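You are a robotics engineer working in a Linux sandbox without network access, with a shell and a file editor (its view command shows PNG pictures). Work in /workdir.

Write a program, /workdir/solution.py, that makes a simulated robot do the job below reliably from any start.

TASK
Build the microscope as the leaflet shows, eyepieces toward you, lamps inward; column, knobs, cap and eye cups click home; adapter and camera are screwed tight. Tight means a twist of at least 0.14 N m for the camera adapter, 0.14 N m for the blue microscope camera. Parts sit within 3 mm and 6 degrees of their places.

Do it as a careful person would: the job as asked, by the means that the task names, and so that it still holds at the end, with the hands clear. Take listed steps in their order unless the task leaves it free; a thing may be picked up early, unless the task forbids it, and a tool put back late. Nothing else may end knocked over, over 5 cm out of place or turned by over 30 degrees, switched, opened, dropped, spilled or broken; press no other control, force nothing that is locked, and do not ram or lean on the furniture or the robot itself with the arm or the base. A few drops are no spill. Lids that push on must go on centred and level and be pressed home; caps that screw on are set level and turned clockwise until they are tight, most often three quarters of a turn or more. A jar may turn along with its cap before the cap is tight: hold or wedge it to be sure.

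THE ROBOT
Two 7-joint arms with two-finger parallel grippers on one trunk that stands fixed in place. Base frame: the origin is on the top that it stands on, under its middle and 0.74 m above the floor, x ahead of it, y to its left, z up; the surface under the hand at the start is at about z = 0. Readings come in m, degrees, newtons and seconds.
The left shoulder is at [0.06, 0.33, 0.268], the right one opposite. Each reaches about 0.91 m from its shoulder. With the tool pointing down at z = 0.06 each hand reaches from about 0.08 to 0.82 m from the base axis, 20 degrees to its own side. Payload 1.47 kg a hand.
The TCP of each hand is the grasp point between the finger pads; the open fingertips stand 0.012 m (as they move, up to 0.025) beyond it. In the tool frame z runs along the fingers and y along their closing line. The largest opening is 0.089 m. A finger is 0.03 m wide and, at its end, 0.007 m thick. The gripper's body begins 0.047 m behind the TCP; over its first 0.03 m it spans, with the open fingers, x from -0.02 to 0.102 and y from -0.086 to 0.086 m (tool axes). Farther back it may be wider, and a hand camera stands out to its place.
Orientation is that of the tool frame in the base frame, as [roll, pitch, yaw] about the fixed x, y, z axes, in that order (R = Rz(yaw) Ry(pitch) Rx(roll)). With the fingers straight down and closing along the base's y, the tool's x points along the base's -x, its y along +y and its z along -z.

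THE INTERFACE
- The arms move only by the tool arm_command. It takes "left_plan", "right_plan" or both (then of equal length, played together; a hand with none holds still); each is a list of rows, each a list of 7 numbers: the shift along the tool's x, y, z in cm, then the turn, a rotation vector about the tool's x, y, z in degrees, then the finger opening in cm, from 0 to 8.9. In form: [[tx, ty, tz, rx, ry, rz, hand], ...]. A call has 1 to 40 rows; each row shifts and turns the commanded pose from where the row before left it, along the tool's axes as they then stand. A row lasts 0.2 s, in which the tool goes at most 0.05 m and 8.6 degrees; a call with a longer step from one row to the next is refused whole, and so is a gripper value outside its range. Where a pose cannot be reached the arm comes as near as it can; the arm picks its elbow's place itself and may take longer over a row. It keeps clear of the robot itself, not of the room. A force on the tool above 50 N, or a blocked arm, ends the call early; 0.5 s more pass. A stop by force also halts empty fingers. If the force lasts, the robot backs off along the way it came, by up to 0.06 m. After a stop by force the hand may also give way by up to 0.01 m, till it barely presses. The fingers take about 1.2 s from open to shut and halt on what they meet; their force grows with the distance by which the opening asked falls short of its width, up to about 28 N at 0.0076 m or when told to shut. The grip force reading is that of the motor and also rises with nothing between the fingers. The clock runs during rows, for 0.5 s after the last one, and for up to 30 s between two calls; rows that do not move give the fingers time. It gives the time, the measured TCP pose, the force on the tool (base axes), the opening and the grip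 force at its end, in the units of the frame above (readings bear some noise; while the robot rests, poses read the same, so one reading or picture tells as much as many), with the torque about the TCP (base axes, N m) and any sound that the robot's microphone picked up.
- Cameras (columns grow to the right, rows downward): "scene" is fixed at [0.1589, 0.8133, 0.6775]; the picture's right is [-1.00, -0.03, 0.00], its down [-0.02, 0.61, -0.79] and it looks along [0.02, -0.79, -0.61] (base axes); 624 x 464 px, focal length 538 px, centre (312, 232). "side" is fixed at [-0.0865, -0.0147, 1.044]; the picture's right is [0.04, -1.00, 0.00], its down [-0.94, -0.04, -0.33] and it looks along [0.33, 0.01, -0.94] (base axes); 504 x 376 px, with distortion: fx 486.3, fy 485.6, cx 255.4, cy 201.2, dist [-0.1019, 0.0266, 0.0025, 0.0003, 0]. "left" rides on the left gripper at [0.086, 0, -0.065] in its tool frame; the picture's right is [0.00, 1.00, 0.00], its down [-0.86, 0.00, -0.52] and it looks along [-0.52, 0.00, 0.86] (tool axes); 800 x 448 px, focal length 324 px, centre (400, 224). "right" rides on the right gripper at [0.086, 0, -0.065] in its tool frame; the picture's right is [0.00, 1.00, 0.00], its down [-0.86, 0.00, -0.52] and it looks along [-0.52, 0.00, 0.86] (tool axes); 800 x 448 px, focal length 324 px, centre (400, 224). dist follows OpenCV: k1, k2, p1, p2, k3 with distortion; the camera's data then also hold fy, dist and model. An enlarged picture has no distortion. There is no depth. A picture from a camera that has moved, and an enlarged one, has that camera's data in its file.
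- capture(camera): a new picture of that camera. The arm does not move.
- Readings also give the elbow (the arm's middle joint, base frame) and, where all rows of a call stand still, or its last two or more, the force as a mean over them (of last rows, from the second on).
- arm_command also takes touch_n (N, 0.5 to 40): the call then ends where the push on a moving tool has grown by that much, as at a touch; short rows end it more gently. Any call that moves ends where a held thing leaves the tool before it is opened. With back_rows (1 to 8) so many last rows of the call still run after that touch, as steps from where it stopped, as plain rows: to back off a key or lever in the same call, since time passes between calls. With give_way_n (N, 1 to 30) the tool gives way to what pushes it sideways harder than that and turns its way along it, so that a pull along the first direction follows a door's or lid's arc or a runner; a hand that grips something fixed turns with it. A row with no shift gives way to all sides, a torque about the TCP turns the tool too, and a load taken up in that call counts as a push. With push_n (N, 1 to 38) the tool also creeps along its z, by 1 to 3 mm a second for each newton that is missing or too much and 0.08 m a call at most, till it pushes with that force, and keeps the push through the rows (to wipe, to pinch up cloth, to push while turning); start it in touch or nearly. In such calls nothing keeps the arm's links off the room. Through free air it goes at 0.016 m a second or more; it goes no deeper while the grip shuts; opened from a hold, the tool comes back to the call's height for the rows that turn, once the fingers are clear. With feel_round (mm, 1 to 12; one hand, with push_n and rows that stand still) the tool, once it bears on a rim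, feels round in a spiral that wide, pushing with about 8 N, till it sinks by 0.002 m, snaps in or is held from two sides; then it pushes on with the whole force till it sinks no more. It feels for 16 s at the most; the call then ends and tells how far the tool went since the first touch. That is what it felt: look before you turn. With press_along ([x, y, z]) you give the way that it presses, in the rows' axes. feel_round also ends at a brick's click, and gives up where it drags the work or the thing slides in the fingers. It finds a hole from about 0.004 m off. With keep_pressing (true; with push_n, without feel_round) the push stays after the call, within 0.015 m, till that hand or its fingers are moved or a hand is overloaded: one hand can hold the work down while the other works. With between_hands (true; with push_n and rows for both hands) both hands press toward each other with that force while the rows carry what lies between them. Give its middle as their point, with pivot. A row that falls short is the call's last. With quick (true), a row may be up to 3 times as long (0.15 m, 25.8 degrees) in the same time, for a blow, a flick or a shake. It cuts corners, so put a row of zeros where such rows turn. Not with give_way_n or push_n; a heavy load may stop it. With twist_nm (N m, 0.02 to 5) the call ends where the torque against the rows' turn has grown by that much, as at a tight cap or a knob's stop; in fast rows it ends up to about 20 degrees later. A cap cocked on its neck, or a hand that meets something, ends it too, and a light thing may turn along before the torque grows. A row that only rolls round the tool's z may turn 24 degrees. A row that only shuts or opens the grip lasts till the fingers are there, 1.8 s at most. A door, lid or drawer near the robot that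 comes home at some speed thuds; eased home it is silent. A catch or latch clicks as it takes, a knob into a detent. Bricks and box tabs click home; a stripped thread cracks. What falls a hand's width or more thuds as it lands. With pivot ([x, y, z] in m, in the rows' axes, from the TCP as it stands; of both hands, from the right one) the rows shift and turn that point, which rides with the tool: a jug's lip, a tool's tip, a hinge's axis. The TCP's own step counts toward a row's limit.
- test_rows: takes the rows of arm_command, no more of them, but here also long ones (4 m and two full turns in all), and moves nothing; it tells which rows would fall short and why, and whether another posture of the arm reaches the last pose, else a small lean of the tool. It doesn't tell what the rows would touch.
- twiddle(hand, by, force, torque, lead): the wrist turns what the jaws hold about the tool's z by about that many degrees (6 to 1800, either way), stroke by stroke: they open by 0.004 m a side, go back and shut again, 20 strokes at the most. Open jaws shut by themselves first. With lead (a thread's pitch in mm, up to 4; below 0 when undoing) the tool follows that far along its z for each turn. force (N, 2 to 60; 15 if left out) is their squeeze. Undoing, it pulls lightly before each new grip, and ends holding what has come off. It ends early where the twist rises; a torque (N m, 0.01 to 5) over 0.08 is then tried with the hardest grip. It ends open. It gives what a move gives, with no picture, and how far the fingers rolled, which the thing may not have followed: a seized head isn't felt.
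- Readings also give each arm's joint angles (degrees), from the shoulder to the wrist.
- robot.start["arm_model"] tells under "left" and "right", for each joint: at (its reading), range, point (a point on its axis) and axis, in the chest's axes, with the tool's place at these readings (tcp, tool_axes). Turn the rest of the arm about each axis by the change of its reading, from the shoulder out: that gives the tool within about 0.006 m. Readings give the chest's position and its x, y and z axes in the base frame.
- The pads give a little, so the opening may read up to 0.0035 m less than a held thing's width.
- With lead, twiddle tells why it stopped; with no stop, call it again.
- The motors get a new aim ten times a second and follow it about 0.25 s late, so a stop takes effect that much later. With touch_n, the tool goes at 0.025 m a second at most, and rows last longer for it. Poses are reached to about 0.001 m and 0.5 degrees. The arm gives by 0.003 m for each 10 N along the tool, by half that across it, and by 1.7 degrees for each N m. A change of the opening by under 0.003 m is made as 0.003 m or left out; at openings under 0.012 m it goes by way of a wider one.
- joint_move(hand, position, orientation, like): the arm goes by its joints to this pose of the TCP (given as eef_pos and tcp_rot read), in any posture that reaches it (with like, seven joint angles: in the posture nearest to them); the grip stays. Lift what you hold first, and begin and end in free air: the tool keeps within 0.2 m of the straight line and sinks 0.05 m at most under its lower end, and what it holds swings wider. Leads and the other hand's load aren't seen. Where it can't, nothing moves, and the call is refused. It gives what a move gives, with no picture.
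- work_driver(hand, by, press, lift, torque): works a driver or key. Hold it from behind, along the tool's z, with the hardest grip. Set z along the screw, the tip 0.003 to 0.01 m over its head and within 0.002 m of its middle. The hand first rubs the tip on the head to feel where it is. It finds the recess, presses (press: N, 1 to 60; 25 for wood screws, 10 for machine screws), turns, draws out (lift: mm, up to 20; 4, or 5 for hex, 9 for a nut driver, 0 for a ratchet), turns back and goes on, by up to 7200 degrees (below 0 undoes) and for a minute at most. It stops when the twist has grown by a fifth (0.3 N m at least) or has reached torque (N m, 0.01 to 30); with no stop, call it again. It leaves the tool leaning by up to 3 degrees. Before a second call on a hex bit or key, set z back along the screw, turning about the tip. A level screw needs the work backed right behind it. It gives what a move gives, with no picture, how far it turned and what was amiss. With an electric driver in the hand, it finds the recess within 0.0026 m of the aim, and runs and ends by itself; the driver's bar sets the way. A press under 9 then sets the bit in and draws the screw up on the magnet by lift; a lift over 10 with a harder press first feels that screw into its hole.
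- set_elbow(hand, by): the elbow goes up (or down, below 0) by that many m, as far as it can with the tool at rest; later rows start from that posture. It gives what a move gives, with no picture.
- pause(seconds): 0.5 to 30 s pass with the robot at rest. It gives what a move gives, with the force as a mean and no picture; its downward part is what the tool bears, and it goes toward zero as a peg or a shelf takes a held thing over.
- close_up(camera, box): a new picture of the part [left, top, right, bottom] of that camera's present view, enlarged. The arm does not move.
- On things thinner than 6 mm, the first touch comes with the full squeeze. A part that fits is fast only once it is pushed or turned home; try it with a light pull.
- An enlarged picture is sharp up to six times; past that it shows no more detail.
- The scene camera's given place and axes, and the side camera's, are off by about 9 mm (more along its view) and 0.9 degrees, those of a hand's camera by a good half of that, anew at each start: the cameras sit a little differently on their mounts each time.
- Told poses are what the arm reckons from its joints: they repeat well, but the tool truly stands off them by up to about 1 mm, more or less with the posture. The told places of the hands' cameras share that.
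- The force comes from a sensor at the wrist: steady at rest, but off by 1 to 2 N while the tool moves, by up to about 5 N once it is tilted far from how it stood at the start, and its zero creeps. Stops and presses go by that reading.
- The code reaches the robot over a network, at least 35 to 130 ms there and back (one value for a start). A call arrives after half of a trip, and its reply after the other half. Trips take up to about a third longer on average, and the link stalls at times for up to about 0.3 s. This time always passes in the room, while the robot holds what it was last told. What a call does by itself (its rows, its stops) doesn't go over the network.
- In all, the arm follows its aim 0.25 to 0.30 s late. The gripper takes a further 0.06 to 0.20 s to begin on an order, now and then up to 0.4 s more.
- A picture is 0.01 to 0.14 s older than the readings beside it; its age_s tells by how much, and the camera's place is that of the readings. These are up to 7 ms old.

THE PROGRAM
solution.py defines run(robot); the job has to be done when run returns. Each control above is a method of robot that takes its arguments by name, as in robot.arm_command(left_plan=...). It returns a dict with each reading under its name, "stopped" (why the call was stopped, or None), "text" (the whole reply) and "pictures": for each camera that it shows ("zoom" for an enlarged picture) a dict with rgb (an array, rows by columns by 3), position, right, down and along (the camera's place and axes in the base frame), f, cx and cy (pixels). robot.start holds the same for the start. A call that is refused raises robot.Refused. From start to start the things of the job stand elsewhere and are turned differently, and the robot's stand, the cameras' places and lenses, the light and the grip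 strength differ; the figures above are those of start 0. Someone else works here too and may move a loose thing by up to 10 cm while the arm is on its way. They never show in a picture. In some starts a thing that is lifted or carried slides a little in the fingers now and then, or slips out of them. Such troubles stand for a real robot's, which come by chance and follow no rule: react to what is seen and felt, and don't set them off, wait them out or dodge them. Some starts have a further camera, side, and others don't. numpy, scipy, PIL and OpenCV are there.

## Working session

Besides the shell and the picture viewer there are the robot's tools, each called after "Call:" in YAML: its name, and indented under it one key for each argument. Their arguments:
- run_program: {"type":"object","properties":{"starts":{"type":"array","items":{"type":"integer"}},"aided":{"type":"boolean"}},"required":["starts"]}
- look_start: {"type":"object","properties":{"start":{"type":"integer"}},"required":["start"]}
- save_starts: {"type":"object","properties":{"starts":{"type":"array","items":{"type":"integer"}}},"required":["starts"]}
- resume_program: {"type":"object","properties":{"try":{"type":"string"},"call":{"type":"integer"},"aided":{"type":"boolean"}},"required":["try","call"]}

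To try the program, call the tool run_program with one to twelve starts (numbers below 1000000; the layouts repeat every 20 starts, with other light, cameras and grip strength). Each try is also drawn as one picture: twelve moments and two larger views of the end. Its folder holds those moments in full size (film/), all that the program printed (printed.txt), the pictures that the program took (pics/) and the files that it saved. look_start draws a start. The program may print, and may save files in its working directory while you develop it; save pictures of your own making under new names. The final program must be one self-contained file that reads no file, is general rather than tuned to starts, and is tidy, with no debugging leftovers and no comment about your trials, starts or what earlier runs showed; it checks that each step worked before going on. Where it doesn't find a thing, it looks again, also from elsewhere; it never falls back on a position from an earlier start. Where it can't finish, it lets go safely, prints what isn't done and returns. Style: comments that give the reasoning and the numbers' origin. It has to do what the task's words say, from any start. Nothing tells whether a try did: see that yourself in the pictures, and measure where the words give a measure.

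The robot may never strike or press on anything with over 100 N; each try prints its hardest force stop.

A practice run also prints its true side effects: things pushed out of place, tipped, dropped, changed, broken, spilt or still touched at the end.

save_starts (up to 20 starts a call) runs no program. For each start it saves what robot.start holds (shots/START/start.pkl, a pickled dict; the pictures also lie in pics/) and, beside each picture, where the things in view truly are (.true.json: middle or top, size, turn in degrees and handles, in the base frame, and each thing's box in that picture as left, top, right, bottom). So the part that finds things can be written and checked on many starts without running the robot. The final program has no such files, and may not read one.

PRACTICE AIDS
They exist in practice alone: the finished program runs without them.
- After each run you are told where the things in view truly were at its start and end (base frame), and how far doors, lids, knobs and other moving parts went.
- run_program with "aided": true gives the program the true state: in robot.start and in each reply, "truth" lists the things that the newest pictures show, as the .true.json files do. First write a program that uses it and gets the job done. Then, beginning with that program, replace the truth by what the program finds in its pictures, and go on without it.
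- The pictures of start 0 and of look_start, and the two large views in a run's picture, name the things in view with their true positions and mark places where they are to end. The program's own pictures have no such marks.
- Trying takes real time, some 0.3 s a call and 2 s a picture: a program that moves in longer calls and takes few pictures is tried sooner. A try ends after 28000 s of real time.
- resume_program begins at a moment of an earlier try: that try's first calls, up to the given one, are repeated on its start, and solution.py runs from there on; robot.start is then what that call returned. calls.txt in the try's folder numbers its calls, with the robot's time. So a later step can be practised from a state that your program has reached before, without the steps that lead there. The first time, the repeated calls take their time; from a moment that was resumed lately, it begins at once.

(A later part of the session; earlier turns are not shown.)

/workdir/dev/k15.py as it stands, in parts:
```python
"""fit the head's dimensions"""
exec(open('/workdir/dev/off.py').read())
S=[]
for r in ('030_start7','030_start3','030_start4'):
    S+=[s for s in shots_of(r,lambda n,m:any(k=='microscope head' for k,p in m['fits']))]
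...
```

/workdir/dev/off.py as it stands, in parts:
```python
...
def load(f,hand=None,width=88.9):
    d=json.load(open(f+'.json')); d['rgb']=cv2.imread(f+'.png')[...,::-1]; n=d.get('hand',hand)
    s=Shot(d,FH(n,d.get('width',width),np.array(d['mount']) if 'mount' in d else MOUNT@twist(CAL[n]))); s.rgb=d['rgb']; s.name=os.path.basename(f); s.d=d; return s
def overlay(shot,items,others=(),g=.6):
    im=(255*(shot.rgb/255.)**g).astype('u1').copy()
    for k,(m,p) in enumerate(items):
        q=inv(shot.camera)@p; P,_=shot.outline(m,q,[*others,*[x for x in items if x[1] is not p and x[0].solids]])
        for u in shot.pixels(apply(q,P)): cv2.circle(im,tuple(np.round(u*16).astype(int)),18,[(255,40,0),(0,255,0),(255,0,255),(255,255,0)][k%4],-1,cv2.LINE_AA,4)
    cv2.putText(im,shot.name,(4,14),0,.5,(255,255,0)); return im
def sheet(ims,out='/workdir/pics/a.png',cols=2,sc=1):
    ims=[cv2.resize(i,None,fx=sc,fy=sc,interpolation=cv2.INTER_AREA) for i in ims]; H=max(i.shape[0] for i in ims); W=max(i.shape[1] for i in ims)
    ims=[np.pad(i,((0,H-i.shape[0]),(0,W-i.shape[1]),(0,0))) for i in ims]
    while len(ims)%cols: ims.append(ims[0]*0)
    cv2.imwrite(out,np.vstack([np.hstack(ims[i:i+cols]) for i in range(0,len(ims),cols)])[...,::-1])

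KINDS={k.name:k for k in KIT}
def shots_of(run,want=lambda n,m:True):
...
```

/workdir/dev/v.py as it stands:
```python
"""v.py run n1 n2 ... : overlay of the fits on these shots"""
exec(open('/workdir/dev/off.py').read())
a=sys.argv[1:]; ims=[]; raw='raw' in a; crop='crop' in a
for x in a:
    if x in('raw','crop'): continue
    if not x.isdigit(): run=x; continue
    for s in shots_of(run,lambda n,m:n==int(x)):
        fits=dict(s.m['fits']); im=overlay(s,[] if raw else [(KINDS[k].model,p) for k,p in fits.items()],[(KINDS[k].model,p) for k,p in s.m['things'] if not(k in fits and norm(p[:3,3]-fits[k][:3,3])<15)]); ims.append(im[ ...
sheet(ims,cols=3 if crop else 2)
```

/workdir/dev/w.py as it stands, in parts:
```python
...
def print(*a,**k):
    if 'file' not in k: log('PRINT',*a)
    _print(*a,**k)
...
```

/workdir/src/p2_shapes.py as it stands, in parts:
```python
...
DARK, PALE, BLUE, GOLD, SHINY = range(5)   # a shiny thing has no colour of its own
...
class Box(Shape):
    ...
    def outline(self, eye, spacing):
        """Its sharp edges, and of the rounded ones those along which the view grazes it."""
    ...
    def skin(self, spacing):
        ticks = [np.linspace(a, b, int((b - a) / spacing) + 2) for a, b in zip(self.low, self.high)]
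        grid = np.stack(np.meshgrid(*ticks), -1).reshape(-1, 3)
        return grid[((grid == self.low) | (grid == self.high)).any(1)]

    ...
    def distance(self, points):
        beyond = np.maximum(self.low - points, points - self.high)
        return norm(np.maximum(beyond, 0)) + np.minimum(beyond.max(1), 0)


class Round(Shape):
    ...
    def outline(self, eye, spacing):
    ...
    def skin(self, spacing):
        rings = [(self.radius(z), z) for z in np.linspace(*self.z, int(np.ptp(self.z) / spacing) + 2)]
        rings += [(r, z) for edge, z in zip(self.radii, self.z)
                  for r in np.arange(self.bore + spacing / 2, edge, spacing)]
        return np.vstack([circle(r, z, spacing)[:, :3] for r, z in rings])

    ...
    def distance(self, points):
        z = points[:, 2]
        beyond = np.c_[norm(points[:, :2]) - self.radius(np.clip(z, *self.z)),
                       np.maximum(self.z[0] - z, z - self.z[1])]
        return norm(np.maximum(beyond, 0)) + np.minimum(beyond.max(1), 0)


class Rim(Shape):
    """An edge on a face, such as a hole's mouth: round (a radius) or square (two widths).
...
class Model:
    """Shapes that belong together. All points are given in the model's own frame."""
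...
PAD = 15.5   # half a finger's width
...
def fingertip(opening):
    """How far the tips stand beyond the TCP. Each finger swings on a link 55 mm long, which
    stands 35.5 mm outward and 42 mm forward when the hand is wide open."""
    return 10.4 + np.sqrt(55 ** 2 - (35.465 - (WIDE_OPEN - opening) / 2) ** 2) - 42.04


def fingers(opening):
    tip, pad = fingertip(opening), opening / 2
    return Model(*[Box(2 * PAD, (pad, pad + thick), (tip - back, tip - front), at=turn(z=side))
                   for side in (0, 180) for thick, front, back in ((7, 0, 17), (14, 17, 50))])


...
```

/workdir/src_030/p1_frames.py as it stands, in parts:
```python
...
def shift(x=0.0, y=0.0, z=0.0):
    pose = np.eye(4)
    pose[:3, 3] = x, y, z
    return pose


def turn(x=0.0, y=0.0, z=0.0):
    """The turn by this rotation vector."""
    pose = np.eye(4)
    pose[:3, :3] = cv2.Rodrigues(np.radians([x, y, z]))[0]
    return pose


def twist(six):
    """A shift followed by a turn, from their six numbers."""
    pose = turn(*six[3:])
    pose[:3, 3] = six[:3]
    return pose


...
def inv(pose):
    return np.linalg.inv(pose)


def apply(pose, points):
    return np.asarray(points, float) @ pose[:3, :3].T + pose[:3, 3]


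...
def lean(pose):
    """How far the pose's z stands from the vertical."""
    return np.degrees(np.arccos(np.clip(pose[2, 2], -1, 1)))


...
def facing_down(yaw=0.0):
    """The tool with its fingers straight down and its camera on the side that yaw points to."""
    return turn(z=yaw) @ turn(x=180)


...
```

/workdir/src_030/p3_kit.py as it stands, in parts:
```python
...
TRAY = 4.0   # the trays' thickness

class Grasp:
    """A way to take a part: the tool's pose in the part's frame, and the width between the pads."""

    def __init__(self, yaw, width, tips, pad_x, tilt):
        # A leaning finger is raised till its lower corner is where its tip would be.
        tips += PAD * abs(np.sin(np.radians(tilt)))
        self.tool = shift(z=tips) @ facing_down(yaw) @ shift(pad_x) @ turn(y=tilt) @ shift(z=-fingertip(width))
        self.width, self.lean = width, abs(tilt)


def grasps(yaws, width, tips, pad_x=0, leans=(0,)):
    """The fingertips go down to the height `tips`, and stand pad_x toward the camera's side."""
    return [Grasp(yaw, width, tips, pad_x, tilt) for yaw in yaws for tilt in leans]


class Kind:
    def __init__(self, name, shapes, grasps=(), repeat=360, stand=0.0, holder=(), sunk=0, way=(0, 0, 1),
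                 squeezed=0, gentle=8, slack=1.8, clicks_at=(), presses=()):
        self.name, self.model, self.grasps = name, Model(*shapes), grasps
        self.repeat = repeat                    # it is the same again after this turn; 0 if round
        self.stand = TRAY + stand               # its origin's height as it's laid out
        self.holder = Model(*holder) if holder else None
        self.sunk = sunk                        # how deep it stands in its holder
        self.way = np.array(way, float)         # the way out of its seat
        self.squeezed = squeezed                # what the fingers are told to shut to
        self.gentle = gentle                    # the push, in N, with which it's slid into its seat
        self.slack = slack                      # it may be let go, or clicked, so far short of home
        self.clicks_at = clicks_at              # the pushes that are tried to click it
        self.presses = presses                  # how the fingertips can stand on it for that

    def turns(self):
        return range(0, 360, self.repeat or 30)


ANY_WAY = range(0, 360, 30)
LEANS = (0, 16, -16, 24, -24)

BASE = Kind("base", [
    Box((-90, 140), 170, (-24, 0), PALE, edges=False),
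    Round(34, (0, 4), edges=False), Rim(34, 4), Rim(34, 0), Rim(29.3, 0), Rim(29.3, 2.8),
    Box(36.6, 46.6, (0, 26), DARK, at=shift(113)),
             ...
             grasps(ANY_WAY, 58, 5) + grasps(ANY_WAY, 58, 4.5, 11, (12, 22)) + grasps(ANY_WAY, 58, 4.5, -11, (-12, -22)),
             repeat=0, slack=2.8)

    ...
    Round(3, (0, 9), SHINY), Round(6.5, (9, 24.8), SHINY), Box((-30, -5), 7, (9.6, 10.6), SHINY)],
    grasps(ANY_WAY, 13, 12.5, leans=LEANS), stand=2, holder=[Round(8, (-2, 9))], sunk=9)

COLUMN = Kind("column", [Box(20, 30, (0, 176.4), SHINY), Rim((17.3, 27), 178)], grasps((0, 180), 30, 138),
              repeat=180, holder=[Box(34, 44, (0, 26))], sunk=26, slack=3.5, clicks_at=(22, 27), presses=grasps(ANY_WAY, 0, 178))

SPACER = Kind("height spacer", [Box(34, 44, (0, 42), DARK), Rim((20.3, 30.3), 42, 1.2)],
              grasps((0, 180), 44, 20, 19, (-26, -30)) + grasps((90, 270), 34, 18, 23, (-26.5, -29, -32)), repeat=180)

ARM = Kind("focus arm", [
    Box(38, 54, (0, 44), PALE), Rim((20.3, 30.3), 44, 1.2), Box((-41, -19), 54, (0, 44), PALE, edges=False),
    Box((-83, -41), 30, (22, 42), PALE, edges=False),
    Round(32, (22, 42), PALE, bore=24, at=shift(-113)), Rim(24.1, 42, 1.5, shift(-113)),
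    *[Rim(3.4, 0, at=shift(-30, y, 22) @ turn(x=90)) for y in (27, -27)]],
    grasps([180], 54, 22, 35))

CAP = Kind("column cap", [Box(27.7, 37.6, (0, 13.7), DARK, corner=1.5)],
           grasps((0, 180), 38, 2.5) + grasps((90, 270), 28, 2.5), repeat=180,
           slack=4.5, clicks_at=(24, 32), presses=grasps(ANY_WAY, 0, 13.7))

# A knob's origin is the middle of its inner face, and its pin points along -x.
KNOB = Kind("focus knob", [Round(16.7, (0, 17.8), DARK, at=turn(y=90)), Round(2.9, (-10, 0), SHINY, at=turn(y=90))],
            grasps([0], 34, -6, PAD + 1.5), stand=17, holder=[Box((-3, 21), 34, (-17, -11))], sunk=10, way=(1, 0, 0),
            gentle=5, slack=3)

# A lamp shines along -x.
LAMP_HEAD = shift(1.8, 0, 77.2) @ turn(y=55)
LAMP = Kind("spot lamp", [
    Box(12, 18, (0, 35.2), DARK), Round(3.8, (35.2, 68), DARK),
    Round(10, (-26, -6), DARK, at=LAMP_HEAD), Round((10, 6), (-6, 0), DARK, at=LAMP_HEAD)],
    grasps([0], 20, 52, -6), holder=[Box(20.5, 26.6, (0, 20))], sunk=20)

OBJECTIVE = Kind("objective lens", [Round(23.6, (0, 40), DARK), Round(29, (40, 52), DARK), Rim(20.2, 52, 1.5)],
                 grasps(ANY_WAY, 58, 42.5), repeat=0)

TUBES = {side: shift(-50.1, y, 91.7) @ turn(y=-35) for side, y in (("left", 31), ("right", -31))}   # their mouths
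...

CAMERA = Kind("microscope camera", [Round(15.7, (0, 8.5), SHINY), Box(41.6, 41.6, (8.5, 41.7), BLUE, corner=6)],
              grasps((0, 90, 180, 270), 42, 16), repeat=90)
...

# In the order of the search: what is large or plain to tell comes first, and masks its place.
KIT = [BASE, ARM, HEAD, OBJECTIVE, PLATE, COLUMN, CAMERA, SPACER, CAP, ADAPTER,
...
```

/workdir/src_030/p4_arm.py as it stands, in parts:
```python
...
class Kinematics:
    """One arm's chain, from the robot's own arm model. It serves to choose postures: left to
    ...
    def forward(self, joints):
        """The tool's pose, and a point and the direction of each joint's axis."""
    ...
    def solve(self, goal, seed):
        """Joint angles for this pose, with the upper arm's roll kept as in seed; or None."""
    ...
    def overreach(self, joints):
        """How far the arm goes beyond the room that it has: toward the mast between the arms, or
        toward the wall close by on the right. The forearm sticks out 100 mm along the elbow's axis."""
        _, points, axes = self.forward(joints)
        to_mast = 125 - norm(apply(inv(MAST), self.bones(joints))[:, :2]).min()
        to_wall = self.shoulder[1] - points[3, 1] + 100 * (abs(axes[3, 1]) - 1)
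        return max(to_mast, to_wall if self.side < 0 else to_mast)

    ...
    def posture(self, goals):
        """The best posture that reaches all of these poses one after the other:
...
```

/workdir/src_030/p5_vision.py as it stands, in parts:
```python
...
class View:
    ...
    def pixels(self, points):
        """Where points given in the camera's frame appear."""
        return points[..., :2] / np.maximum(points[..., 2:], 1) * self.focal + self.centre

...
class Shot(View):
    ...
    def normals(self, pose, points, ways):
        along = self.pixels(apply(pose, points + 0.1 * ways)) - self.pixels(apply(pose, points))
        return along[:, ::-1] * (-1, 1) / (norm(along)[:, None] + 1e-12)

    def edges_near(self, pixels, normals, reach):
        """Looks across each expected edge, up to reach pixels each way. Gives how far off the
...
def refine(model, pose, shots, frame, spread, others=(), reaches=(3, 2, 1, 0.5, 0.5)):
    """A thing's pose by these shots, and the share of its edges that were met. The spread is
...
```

```bash
cd /workdir && python3 dev/v.py 030_start4 191 194 030_start7 179 176 2>&1 | tail -1; grep -h "SEE column \|MOUNT\|SEE base" runs/030_start4/log.txt | sed 's/  */ /g; s/met \[[^]]*\]//' | cut -c1-150 | head -32; grep "SEE column " runs/030_start7/log.txt | cut -c1-30
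```

```text
30 MOUNT [3.96, -2.57, 1.32, 0.31, -0.62, -0.01] 0.89
43 MOUNT [1.67, 0.49, 5.44, 0.35, 0.18, -0.09] 0.88
43 SEE base [3, 5, 7, 9, 12, 14, 16, 18] True  moved [ 1. -0.1 -0.9 0. -0. 0.1] at [259.7 88.5 23.1 0. -0. 0.1]
68 SEE base [68] True  moved [-0.3 0.7 1. -0. -0. -0.1] at [259.4 89.2 24.1 -0. -0. 0. ]
71 SEE base [68, 71] True  moved [ 0.1 0.1 0.3 -0. -0. 0. ] at [259.5 89.3 24.5 -0. -0.1 0.1]
81 SEE base [81] True  moved [ 0.2 0.3 -0. -0. -0. -0. ] at [259.7 89.6 24.4 -0. -0.1 0.1]
93 SEE base [93] True  moved [-0.2 -0.3 -0.3 -0. 0. -0. ] at [259.5 89.3 24.1 -0.1 -0.1 0. ]
96 SEE base [93, 96] True  moved [-0. 0. 0.1 -0. -0. -0. ] at [259.6 89.4 24.1 -0.1 -0.1 -0. ]
106 SEE base [106] True  moved [-0.1 0.1 0.1 -0. -0. 0. ] at [259.4 89.5 24.2 -0.1 -0.1 0. ]
116 SEE base [116] True  moved [ 0.5 -0.1 0.1 -0. 0. -0. ] at [259.9 89.4 24.3 -0.1 -0.1 0. ]
119 SEE base [116, 119] True  moved [ 0. 0.1 0.1 0. 0. -0.1] at [259.9 89.5 24.4 -0. -0.1 -0. ]
129 SEE base [129] True  moved [-0.2 -0.2 0.1 -0. -0. 0.1] at [259.7 89.3 24.6 -0.1 -0.1 0. ]
133 SEE column [133] True  moved [ 0.6 0.2 0.2 -0.1 -0.2 -0.1] at [370. 401.5 4.2 -0.1 -0.2 -0. ]
135 SEE column [135] True  moved [ 0.3 -0. -0. -0. -0.2 0. ] at [370.3 401.4 4.1 -0.1 -0.4 0. ]
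135 SEE column [133, 135] True  moved [-0.1 0. 0.1 0. 0.1 0.1] at [370.2 401.4 4.2 -0.1 -0.2 0.1]
140 SEE base [140] True  moved [-0.3 -0.4 -0.7 -0. -0. 0. ] at [259.4 88.9 23.9 -0.1 -0.1 0. ]
143 SEE base [140, 143] True  moved [-0.1 0. -0.5 -0. 0. -0. ] at [259.3 89. 23.3 -0.1 -0.1 0. ]
154 SEE base [154] True  moved [ 0. 0.1 -0.3 -0. 0. -0.1] at [259.4 89.3 23. -0.1 -0.1 -0.1]
154 SEE column [154] True  moved [-0.8 -0.4 0.8 -0.1 0.1 0.1] at [373.1 89.1 24.1 -0.1 -0.3 0.1]
165 SEE column [165] True  moved [ 0.6 -0.3 0.4 0.1 0.3 -0.2] at [372.8 89.2 24.5 -0. -0. -0.1]
168 SEE column [165, 168] True  moved [-0. 0.2 -0.2 -0.1 -0. -0. ] at [372.9 89.2 24.3 -0.1 -0. -0.2]
180 SEE column [180] True  moved [ 0.1 -0.4 0. -0.1 0. 0. ] at [373. 88.4 24.3 -0.2 -0. -0.2]
191 SEE column [191] True  moved [ 0.3 -0.6 -0.2 0.1 0.6 -0. ] at [371.5 88.1 24.1 -0.1 0.5 -0.2]
194 SEE column [191, 194] True  moved [ 0. -0. -0. 0.1 0.3 -0. ] at [370.6 88.2 24.1 -0.1 0.8 -0.2]
231 SEE column [231] True  moved [-0. 0.1 -0.1 0.1 0.1 -0.1] at [370.2 88.6 24.1 0. 1. -0.3]
234 SEE column [231, 234] True  moved [-0. -0. 0. 0. 0.1 -0.1] at [369.9 88.6 24.1 0. 1. -0.4]
266 SEE column [266] True  moved [-0.5 0.8 0.7 -0.1 -0.5 0.3] at [371. 89. 24.8 -0.1 0.5 -0.1]
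269 SEE column [266, 269] True  moved [-0.1 -0.1 0.2 -0. -0.2 0.1] at [371.4 88.9 25. -0.1 0.4 -0. ]
280 SEE column [280] True  moved [ 1.6 -0.2 0. 0.3 0.3 -0. ] at [372.3 89.5 25. 0.2 0.6 -0.1]
361 SEE column cap [361] True  moved [ 0.4 -0. -0.4 0. 0. -0.2] at [352.4 223.9 3.6 0. 0. 20.8]
363 SEE column cap [363] True  moved [ 0.2 0.1 0.1 -0. -0. -0.2] at [352.6 224. 3.7 -0. -0. 20.7]
363 SEE column cap [361, 363] True  moved [-0.1 -0.1 -0. -0. -0. 0.1] at [352.5 224. 3.7 -0. -0. 20.8]
118 SEE column [118] True met 
120 SEE column [120] True met 
120 SEE column [118, 120] True
139 SEE column [139] True met 
151 SEE column [151] True met 
154 SEE column [151, 154] True
165 SEE column [165] True met 
176 SEE column [176] True met 
179 SEE column [176, 179] True
190 SEE column [190] True met 
192 SEE column [190, 192] True
205 SEE column [205] True met 
208 SEE column [205, 208] True
219 SEE column [219] True met 
221 SEE column [219, 221] True
299 SEE column cap [299] True 
301 SEE column cap [301] True 
301 SEE column cap [299, 301] 
307 SEE column [307] True met 
310 SEE column [307, 310] True
321 SEE column [321] True met 
321 SEE column cap [321] True 
487 SEE column cap [487] True 
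580 SEE column cap [580] True 
646 SEE column cap [646] True 
713 SEE column cap [713] True 
766 SEE column cap [766] True 
831 SEE column cap [831] True 
```

View /workdir/pics/a.png

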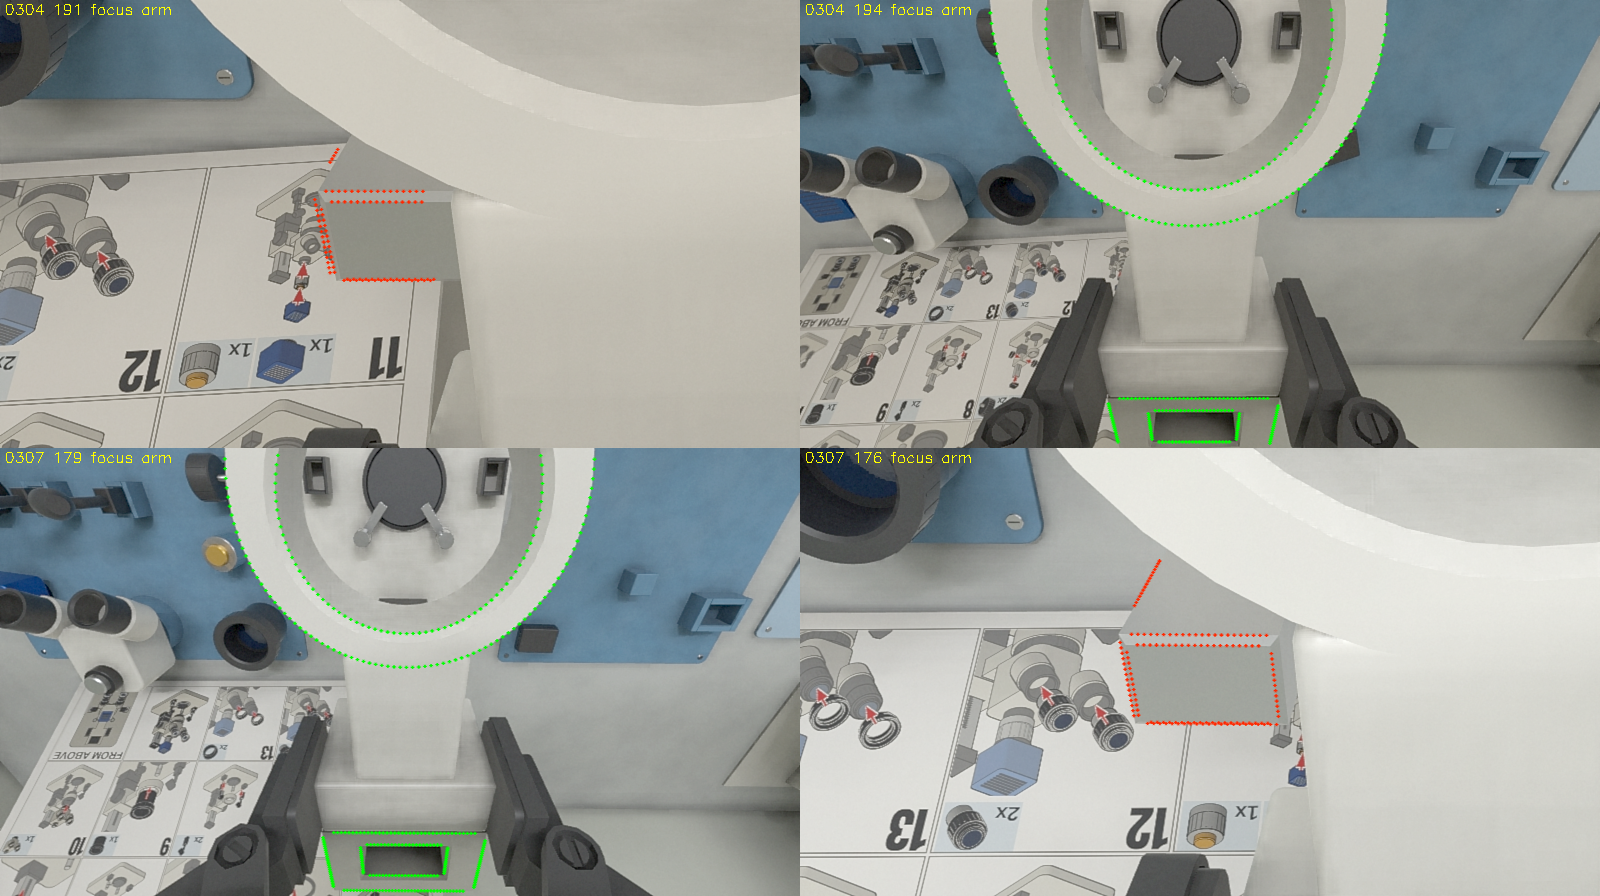

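```bash
cd /workdir && cat dev/k13.py | head -20; cat dev/b.py; cat dev/mk.sh; cat > dev/k16.py <<'E'
import pickle,sys
for f in('p1_frames','p2_shapes','p3_kit','p4_arm'): exec(open(f'/workdir/src/{f}.py').read())
np.set_printoptions(suppress=True,linewidth=200,precision=0)
S=pickle.load(open('/workdir/runs/030_start7/state_11.pkl','rb'))['static']
for name in('left','right'):
    ch=Kinematics(S['arm_model'][name],shift(0,0,268.1)); side=ch.side
    if name=='left': print(ch.range.T)
    for cam in('down','up'):
      for tilt in(0,15,25,35):
        for yaw in (0,):
            R=facing_down(90*side)@turn(y=-(90-tilt)) if cam=='down' else facing_down(-90*side)@turn(y=90-tilt)
            T=shift(374,90-5*side,168)@R@shift(z=-fingertip(20))
            p=ch.posture([T@shift(z=-60),T])
            print(name,cam,tilt,'z',T[:3,2].round(2).tolist(),'x',T[:3,0].round(2).tolist(),p and (round(p[0],1),p[1][-1],round(ch.overreach(p[1][-1])),ch.forward(p[1][-1])[1][[3,5]].ravel()))
E
python3 dev/k16.py
```

```text
import sys; sys.argv=['','0']
src=open('/workdir/dev/mock.py').read().replace("run(rob); print","0 and print")
exec(src); RESUME=None
J=begin(rob)
for s in STEPS[:17]:
    t=[t for t in J.things if t.kind is s.kind and t.parent is None][0]; t.pose=J.home(s); t.parent=J.built[s.on]; J.built[s.name]=t
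L,R_=J.hands
print('L parked',R_.chain.neighbour[::8].round())
s=STEPS[17]
part,hand,grasp,angle=J.choose([t for t in J.things if t.kind is CUP],s,CUP.grasps)
print(hand.name,grasp.lean,angle)
for rise in (0,130,160):
  T=shift(z=rise)@J.home(s)@turn(z=angle)@shift(z=97)@grasp.tool
  P=hand.chain.posture([T]); b=hand.chain.bones(P[1][0]); print(T[:3,3],heading(T),lean(T),P[0],P[1][0].round(),b[::8].round().tolist(),norm(b[:,None]-hand.chain.neighbour).min(),norm(b[:,:2]).min(),'cam',(T@MOUNT)[:3,3])
for q in ([141,-54,-17,144,-42,112,-54],[99,-39,4,140,-32,88,106]):
  b=L.chain.bones(np.array(q,float)); print(b[::8].round().tolist(),norm(b[:,:2]).min())
print('---')
hand=R_; 
T0=shift(271.8,-287.6,82.1)@facing_down(0)@turn(y=-16 if grasp.tool[0,2]<0 else 16)
T0=shift(z=48)@part.pose@grasp.tool
"""build the dev solution: b.py [orbit] [until=N] [resume=runs/xxx/state_3.pkl]"""
import sys,glob,base64,pickle,py_compile,os
o=dict(a.split('=') if '=' in a else (a,1) for a in sys.argv[1:])
s=''.join(open(f).read() for f in sorted(glob.glob('/workdir/src/p*.py')))
r=base64.b64encode(open(o['resume'],'rb').read()).decode() if 'resume' in o else None
if r: S=pickle.load(open(o['resume'],'rb')); print('resume call',S['n'],'clock',S['clock']); print([l for l in open(os.path.dirname(o['resume'])+'/calls.txt') if l.startswith('%d '%S['n'])])
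s+=open('/workdir/dev/w.py').read()+f"\nRESUME={r!r}\nORBIT={'orbit' in o}\nUNTIL={o.get('until',99)}\n"
if 'extra' in o: s+=open(o['extra']).read()
open('/workdir/solution.py','w').write(s); py_compile.compile('/workdir/solution.py',doraise=True); os.system('date')
for s in "$@"; do (python3 /workdir/dev/mock.py $s > /tmp/mk$s.txt 2>&1; grep -v "^[0-9]* *[lr] [0-9s]" /tmp/mock$s/log.txt | grep -v " out \| in  off\|CREEP\|FIT None" | cut -c1-200 | awk '/=====/{printf "| %s %s: ",$4,$5; next}/CHOSE/{printf "%s L%s y%s %s ",$3,$5,$9,$12;next}{print}' >> /tmp/mk$s.txt) & done; wait; for s in "$@"; do cat /tmp/mk$s.txt; echo; done
[[-175. -116. -175.   -3. -175.  -95. -175.]
 [ 175.  118.  175.  181.  175.  178.  175.]]
left down 0 z [-0.0, -1.0, -0.0] x [0.0, 0.0, -1.0] (np.float64(0.0), array([ -5.,  12.,   0., 150.,  85.,  92.,  18.]), -208, array([174., 340., 543., 351., 355., 240.]))
left down 15 z [-0.0, -0.97, -0.26] x [0.0, 0.26, -0.97] (np.float64(0.0), array([  0.,  -2.,   0., 153.,  83.,  77.,  30.]), -208, array([102., 330., 563., 336., 329., 302.]))
left down 25 z [-0.0, -0.91, -0.42] x [0.0, 0.42, -0.91] (np.float64(0.0), array([  5., -10.,   0., 154.,  79.,  67.,  40.]), -208, array([ 62., 330., 566., 325., 305., 335.]))
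left down 35 z [0.0, -0.82, -0.57] x [0.0, 0.57, -0.82] (np.float64(0.0), array([ 11., -15.,   0., 153.,  72.,  58.,  51.]), -208, array([ 34., 335., 565., 315., 279., 362.]))
left up 0 z [0.0, -1.0, -0.0] x [0.0, -0.0, 1.0] (np.float64(1.0), array([  -5.,   12.,    0.,  150.,   85.,   92., -162.]), -208, array([174., 340., 543., 351., 355., 240.]))
left up 15 z [0.0, -0.97, -0.26] x [0.0, -0.26, 0.97] (np.float64(0.0), array([   0.,   -2.,    0.,  153.,   83.,   77., -150.]), -208, array([102., 330., 563., 336., 329., 301.]))
left up 25 z [0.0, -0.91, -0.42] x [0.0, -0.42, 0.91] (np.float64(0.0), array([   5.,  -10.,    0.,  154.,   79.,   67., -140.]), -208, array([ 62., 330., 566., 325., 305., 335.]))
left up 35 z [-0.0, -0.82, -0.57] x [0.0, -0.57, 0.82] (np.float64(0.0), array([  11.,  -15.,    0.,  153.,   72.,   58., -129.]), -208, array([ 34., 335., 565., 315., 279., 362.]))
right down 0 z [-0.0, 1.0, -0.0] x [-0.0, -0.0, -1.0] (np.float64(0.0), array([ 28.,  17.,   0., 142., 117.,  80.,  18.]), -76, array([ 179., -266.,  533.,  350., -175.,  240.]))
right down 15 z [-0.0, 0.97, -0.26] x [-0.0, -0.26, -0.97] (np.float64(0.0), array([ 33.,   6.,   0., 142., 111.,  60.,  30.]), -63, array([ 131., -283.,  553.,  336., -149.,  301.]))
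right down 25 z [-0.0, 0.91, -0.42] x [-0.0, -0.42, -0.91] (np.float64(0.0), array([ 38.,   2.,   0., 140., 104.,  48.,  41.]), -60, array([ 111., -291.,  559.,  324., -126.,  335.]))
right down 35 z [-0.0, 0.82, -0.57] x [-0.0, -0.57, -0.82] (np.float64(0.0), array([ 42.,   0.,   0., 138.,  92.,  37.,  55.]), -62, array([  99., -294.,  561.,  312., -101.,  359.]))
right up 0 z [0.0, 1.0, -0.0] x [-0.0, 0.0, 1.0] (np.float64(0.9), array([  48.,   18.,  -20.,  143.,  119.,   85., -159.]), -102, array([ 165., -241.,  532.,  347., -175.,  239.]))
right up 15 z [0.0, 0.97, -0.26] x [-0.0, 0.26, 0.97] (np.float64(0.0), array([  33.,    6.,    0.,  142.,  111.,   60., -150.]), -63, array([ 131., -283.,  553.,  336., -149.,  301.]))
right up 25 z [0.0, 0.91, -0.42] x [-0.0, 0.42, 0.91] (np.float64(0.0), array([  38.,    2.,    0.,  140.,  104.,   48., -139.]), -60, array([ 111., -291.,  559.,  324., -126.,  335.]))
right up 35 z [0.0, 0.82, -0.57] x [-0.0, 0.57, 0.82] (np.float64(0.0), array([  42.,    0.,    0.,  138.,   92.,   37., -125.]), -62, array([  99., -294.,  561.,  312., -101.,  359.]))
```

```bash
cd /workdir && python3 - <<'E'
def sub(p,old,new,n=1):
    s=open(p).read(); assert s.count(old)>=1,(p,old[:60]); assert n is None or s.count(old)==n,(p,old[:60],s.count(old)); open(p,'w').write(s.replace(old,new))
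def between(p,a,b,new):
    s=open(p).read(); i=s.index(a); j=s.index(b,i) if b else len(s); open(p,'w').write(s[:i]+new+s[j:])
k='/workdir/src/p3_kit.py'
between(k,'class Grasp:','ANY_WAY =','''class Grasp:
    """A way to take a part: the tool's pose in the part's frame, the width between the pads,
    and how much it is to be avoided."""

    def __init__(self, tool, width, cost):
        self.tool, self.width, self.cost = tool @ shift(z=-fingertip(width)), width, cost


def grasps(yaws, width, tips, pad_x=0, leans=(0,)):
    """The fingertips go down to the height `tips`, and stand pad_x toward the camera's side.
    A leaning finger is raised till its lower corner is where its tip would be."""
    return [Grasp(shift(z=tips + PAD * abs(np.sin(np.radians(tilt)))) @ facing_down(yaw) @ shift(pad_x) @ turn(y=tilt),
                  width, (tilt / 15) ** 2) for yaw in yaws for tilt in leans]


class Kind:
    def __init__(self, name, shapes, grasps=(), waists=(), repeat=360, spins=None, stand=0.0, holder=(), sunk=0,
                 way=(0, 0, 1), sags=0.0, squeezed=0, gentle=8, slack=1.8, clicks_at=(), presses=()):
        self.name, self.model, self.grasps = name, Model(*shapes), grasps
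        self.waists = waists                    # where it can be pinched from any slant: (yaw, width, middle)
        self.repeat = repeat                    # it is the same again after this turn; 0 if round
        self.turns = [turn(z=angle) for angle in range(0, 360, repeat or 30)]
        self.spins = spins or self.turns        # the turns that make no odds to its waists and its holder
        self.stand = TRAY + stand               # its origin's height as it's laid out
        self.holder = Model(*holder) if holder else None
        self.sunk = sunk                        # how deep it stands in its holder
        self.way = np.array(way, float)         # the way out of its seat
        self.sags = sags                        # by how many degrees it hangs forward there
        self.squeezed = squeezed                # what the fingers are told to shut to
        self.gentle = gentle                    # the push, in N, with which it's slid into its seat
        self.slack = slack                      # it may be let go, or clicked, so far short of home
        self.clicks_at = clicks_at              # the pushes that are tried to click it
        self.presses = presses                  # how the fingertips can stand on it for that

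    def rests(self, level, tilts=(0, 30, 55, 85, 120, 180)):
        """The ways in which it may lie on a level after a fall, or lean on something there."""
        poses = [turn(y=tilt) @ turn(z=spin) @ shift(*-self.model.middle)
                 for tilt in tilts for spin in range(0, self.repeat if self.repeat and tilt % 180 else 1, 45)]
        return [shift(z=level - apply(pose, self.model.skin(5))[:, 2].min()) @ pose for pose in poses]

    def pinches(self, pose):
        """The ways to take it from above as it lies in this pose, with the pads' middle or a corner."""
        found = []
        for (yaw, width, middle), spin, side, tilt in itertools.product(self.waists, self.spins, (0, 180), range(0, 360, 15)):
            tool = spin @ shift(*middle) @ facing_down(yaw + side) @ turn(y=tilt)
            if lean(pose @ tool) > 115 and abs((pose @ tool)[2, 1]) < 0.2:
                pads = fingers(width).skin(4)
                for aside, deep, cost in ((0, 12, 0), (0, 5, 1), (10, 6, 2), (-10, 6, 2), (12, 3, 5), (-12, 3, 5)):
                    grasp = Grasp(tool @ shift(aside, 0, deep), width, cost)
                    if self.model.distance(apply(grasp.tool, pads)).min() > -0.5:   # they meet nothing wider
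                        found.append(grasp)
        return found


''')
sub(k,'''             repeat=0, slack=2.8)''','''             [(0, 58, (0, 0, 5))], repeat=0, slack=2.8)''')
sub(k,'''    grasps(ANY_WAY, 13, 12.5, leans=LEANS), stand=2, holder=[Round(8, (-2, 9))], sunk=9)''','''    grasps(ANY_WAY, 13, 12.5, leans=LEANS), [(0, 13, (0, 0, 20))], spins=[turn(z=angle) for angle in range(0, 360, 15)],
    stand=2, holder=[Round(8, (-2, 9))], sunk=9)''')
between(k,'COLUMN = Kind','# A lamp shines','''COLUMN = Kind("column", [Box(20, 30, (0, 176.4), SHINY), Rim((17.3, 27), 178)], grasps((0, 180), 30, 138),
              [(0, 30, (0, 0, 140)), (90, 20, (0, 0, 140))], repeat=180, holder=[Box(34, 44, (0, 26))], sunk=26,
              slack=3.5, clicks_at=(20, 27), presses=grasps(ANY_WAY, 0, 178))

SPACER = Kind("height spacer", [Box(34, 44, (0, 42), DARK), Rim((20.3, 30.3), 42, 1.2)],
              grasps((0, 180), 44, 20, 19, (-26, -30)) + grasps((90, 270), 34, 18, 23, (-26.5, -29, -32)),
              [(0, 44, (0, 0, 24)), (90, 34, (0, 0, 24))], repeat=180)

ARM = Kind("focus arm", [
    Box(38, 54, (0, 44), PALE), Rim((20.3, 30.3), 44, 1.2), Box((-41, -19), 54, (0, 44), PALE, edges=False),
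    Box((-83, -41), 30, (22, 42), PALE, edges=False),
    Round(32, (22, 42), PALE, bore=24, at=shift(-113)), Rim(24.1, 42, 1.5, shift(-113)),
    *[Rim(3.4, 0, at=shift(-30, y, 22) @ turn(x=90)) for y in (27, -27)]],
    grasps([180], 54, 22, 35), [(0, 54, (-28, 0, 30))], sags=0.8)

CAP = Kind("column cap", [Box(27.7, 37.6, (0, 13.7), DARK, corner=1.5)],
           grasps((0, 180), 38, 2.5) + grasps((90, 270), 28, 2.5), [(0, 38, (0, 0, 8)), (90, 28, (0, 0, 8))],
           repeat=180, slack=4.5, clicks_at=(18, 25, 32), presses=grasps(ANY_WAY, 0, 13.7))

# A knob's origin is the middle of its inner face, and its pin points along -x.
KNOB = Kind("focus knob", [Round(16.7, (0, 17.8), DARK, at=turn(y=90)), Round(2.9, (-10, 0), SHINY, at=turn(y=90))],
            grasps([0], 34, -6, PAD + 1.5), [(0, 34, (9, 0, 0))], spins=[turn(x=angle) for angle in ANY_WAY],
            stand=17, holder=[Box((-3, 21), 34, (-17, -11))], sunk=10, way=(1, 0, 0), gentle=5, slack=3)

''')
sub(k,'''    grasps([0], 20, 52, -6), holder=''','''    grasps([0], 20, 52, -6), [(0, 20, (-11, 0, 68)), (90, 12, (0, 0, 31))], holder=''')
sub(k,'''grasps(ANY_WAY, 58, 42.5), repeat=0)''','''grasps(ANY_WAY, 58, 42.5), [(0, 58, (0, 0, 46))], repeat=0)''')
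between(k,'TUBES = ','# In the order of the search','''TUBES = {side: shift(-50, y, 91.7) @ turn(y=-35) for side, y in (("left", 31), ("right", -31))}   # their mouths
PORT = shift(22, 0, 84)
HEAD = Kind("microscope head", [
    Round(20, (0, 22), DARK), Box((-26.2, 40), 56, (22, 74.2), PALE, corner=11.7, soft=3.2),
    Round(12.8, (-10, 0), DARK, at=PORT), Round(9, (0, 5), SHINY, at=PORT),
    *[shape for at in TUBES.values() for shape in (
        Round(15.4, (-22, 0), DARK, at=at), Rim(11.8, 0, 1.5, at), Round(17, (-47.5, -22), PALE, at=at))]],
    grasps([0], 56, 40, 17), [(0, 56, (18, 0, 48)), (90, 66, (7, 0, 34))], stand=2, holder=[Round(30, (-2, 22))], sunk=22)

ADAPTER = Kind("camera adapter", [Round(15, (0, 25.8), SHINY), Round(9, (25.8, 31.1), GOLD)],
               grasps(ANY_WAY, 30, 6), [(0, 30, (0, 0, 15))], repeat=0)

CAMERA = Kind("microscope camera", [Round(15.7, (0, 8.5), SHINY), Box(41.6, 41.6, (8.5, 41.7), BLUE, corner=6)],
              grasps((0, 90, 180, 270), 42, 16), [(0, 42, (0, 0, 25))], repeat=90)

EYEPIECE = Kind("eyepiece", [
    Round(11.6, (0, 21), SHINY), Round(15, (21, 41.8), DARK), Round(12, (41.8, 48), DARK, bore=9),
    Rim(11, 49), Rim(9, 49)],
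    grasps(ANY_WAY, 30, 24), [(0, 30, (0, 0, 35))], repeat=0, stand=1, holder=[Round(17, (-1, 21))], sunk=22, gentle=5)

CUP = Kind("eye cup", [
    Round(16, (0, 9), DARK, bore=12.5), Round(18, (9, 18), DARK, bore=16), Rim(16.4, 18), Rim(12.6, 14.5)],
    grasps(ANY_WAY, 36, 3, leans=LEANS), [(0, 36, (0, 0, 12))], repeat=0,
    squeezed=33, gentle=3, slack=3, clicks_at=(13, 19), presses=grasps(ANY_WAY, 27, 18))

''')
E
cat > dev/k17.py <<'E'
"""generic dimension fit: k17.py kind"""
exec(open('/workdir/dev/off.py').read())
from scipy.spatial import cKDTree
which=sys.argv[1]
DEF={'camera':('microscope camera','r z0 w z1 corner soft',[15.7,8.5,41.6,41.7,6,1.5],lambda r,z0,w,z1,c,s:Model(Round(r,(0,z0),SHINY),Box(w,w,(z0,z1),BLUE,corner=c,soft=s))),
'cap':('column cap','a b h corner soft',[27.7,37.6,13.7,2,1],lambda a,b,h,c,s:Model(Box(a,b,(0,h),DARK,corner=c,soft=s))),
'arm':('focus arm','x0 w z0 z1 corner soft bw bz0 bz1 bs R r0 r1 X',[-41,54,0,44,3,2,30,22,42,2,32,22,42,-113],
  lambda x0,w,z0,z1,c,s,bw,bz0,bz1,bs,R,r0,r1,X:Model(Box(38,54,(0,44),PALE),Rim((20.3,30.3),44,1.2),Box((x0,-15),w,(z0,z1),PALE,corner=max(c,s),soft=s),Box((-86,-38),bw,(bz0,bz1),PALE,corner=bs,soft=bs),Round(R,(r0,r1),PALE,bore=24,at=shift(X)),Rim(24.1,42,1.5,shift(X)),*[Rim(3.4,0,at=shift(-30,y,22)@turn(x=90)) for y in(27,-27)])),
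}
name,names,p,F=DEF[which]; names=names.split(); p=np.array(p,float); M=lambda p:F(*p)
S=[]
for r in ('030_start7','030_start3','030_start4','030_start1'): S+=shots_of(r,lambda n,m:any(k==name for k,p in m['fits']))
V=[]
for s in S:
    pose=dict(s.m['fits'])[name]; oth=[(KINDS[k].model,q) for k,q in s.m['things'] if k!=name]
    s.in_front=[b for b in s.in_front if b[0] is not KINDS[name].model]
    q,met=refine(M(p),pose,[s],pose,(2,2,2,.5,.5,3),oth)
    if met>.45 and len(s.outline(M(p),inv(s.camera)@q,oth)[0])>50: V.append([s,q,oth])
print(len(S),len(V)); V=V[::max(1,len(V)//20)]
for it,reach in enumerate((2,1.5,1,.7,.5,.5)):
    A=[];b=[];W=[];mets=[]
    for k,(s,pose,oth) in enumerate(V):
        m=M(p); pose,met=refine(m,pose,[s],pose,(2,2,2,.5,.5,3),oth,(reach,reach)); V[k][1]=pose; mets.append(met)
        c=inv(s.camera)@pose; pts,w=s.outline(m,c,oth); seen=apply(c,pts); sc=s.focal/np.median(seen[:,2]); px=s.pixels(seen); nr=s.normals(c,pts,w)
        o,st=s.edges_near(px,nr,reach*sc); res=o/sc; wt=st/(1+(res/(reach/3))**2)
        J=np.zeros((len(pts),len(p)+6*len(V)))
        for i in range(len(p)):
            q=p.copy(); q[i]+=.05; p2,w2=M(q).outline(inv(c)[:3,3],1.5); d,ix=cKDTree(np.c_[p2,3*w2]).query(np.c_[pts,3*w])
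            px2=s.pixels(apply(c,p2[ix])); J[:,i]=np.where(d<.3,((px2-px)*nr).sum(1)/sc/.05,0)
        for i in range(6): J[:,len(p)+6*k+i]=((s.pixels(apply(c@twist(.01*np.eye(6)[i]),pts))-px)*nr).sum(1)/sc/.01
        A.append(J);b.append(res);W.append(wt*30/(wt.sum()+1))
    A=np.vstack(A);b=np.concatenate(b);W=np.concatenate(W)/.15**2
    pr=np.r_[np.ones(len(p))*1.,np.tile([4,4,4,4,4,1],len(V))]
    d=np.linalg.solve(A.T*W@A+np.diag(pr),A.T*W@b); p=p+d[:len(p)]
    for i,n in enumerate(names):
        if n in('soft','bs'): p[i]=max(p[i],.1)
    for k in range(len(V)): V[k][1]=V[k][1]@twist(d[len(p)+6*k:][:6])
    if it in(0,5): print(round(np.mean(mets),3),dict(zip(names,p.round(2).tolist())),flush=True)
sheet([overlay(s,[(M(p),q)],oth) for s,q,oth in V[::max(1,len(V)//4)][:4]],cols=2,out=f'/workdir/pics/{which}.png',sc=.8)
E
(python3 dev/k17.py camera; python3 dev/k17.py cap) > /tmp/o1 2>&1 & python3 dev/k17.py arm; wait; cat /tmp/o1; python3 -c "
import cv2,numpy as np
cv2.imwrite('/workdir/pics/a.png',np.vstack([cv2.imread('/workdir/pics/%s.png'%n) for n in('arm','camera')]))"
```

```text
65 62
0.759 {'x0': -41.45, 'w': 53.88, 'z0': 0.27, 'z1': 43.98, 'corner': 1.15, 'soft': 1.4, 'bw': 29.93, 'bz0': 21.88, 'bz1': 41.99, 'bs': 2.28, 'R': 32.01, 'r0': 22.04, 'r1': 41.83, 'X': -112.92}
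0.859 {'x0': -41.96, 'w': 54.08, 'z0': 0.18, 'z1': 43.93, 'corner': 1.45, 'soft': 1.57, 'bw': 30.27, 'bz0': 21.28, 'bz1': 42.4, 'bs': 3.56, 'R': 32.01, 'r0': 21.96, 'r1': 41.83, 'X': -113.05}
12 12
0.936 {'r': 15.56, 'z0': 8.27, 'w': 41.38, 'z1': 41.61, 'corner': 4.83, 'soft': 1.64}
0.991 {'r': 15.72, 'z0': 8.09, 'w': 41.41, 'z1': 41.49, 'corner': 4.7, 'soft': 1.8}
24 24
0.937 {'a': 27.46, 'b': 37.51, 'h': 14.16, 'corner': 1.29, 'soft': 1.36}
0.98 {'a': 27.16, 'b': 37.17, 'h': 12.98, 'corner': -0.37, 'soft': 0.1}
```

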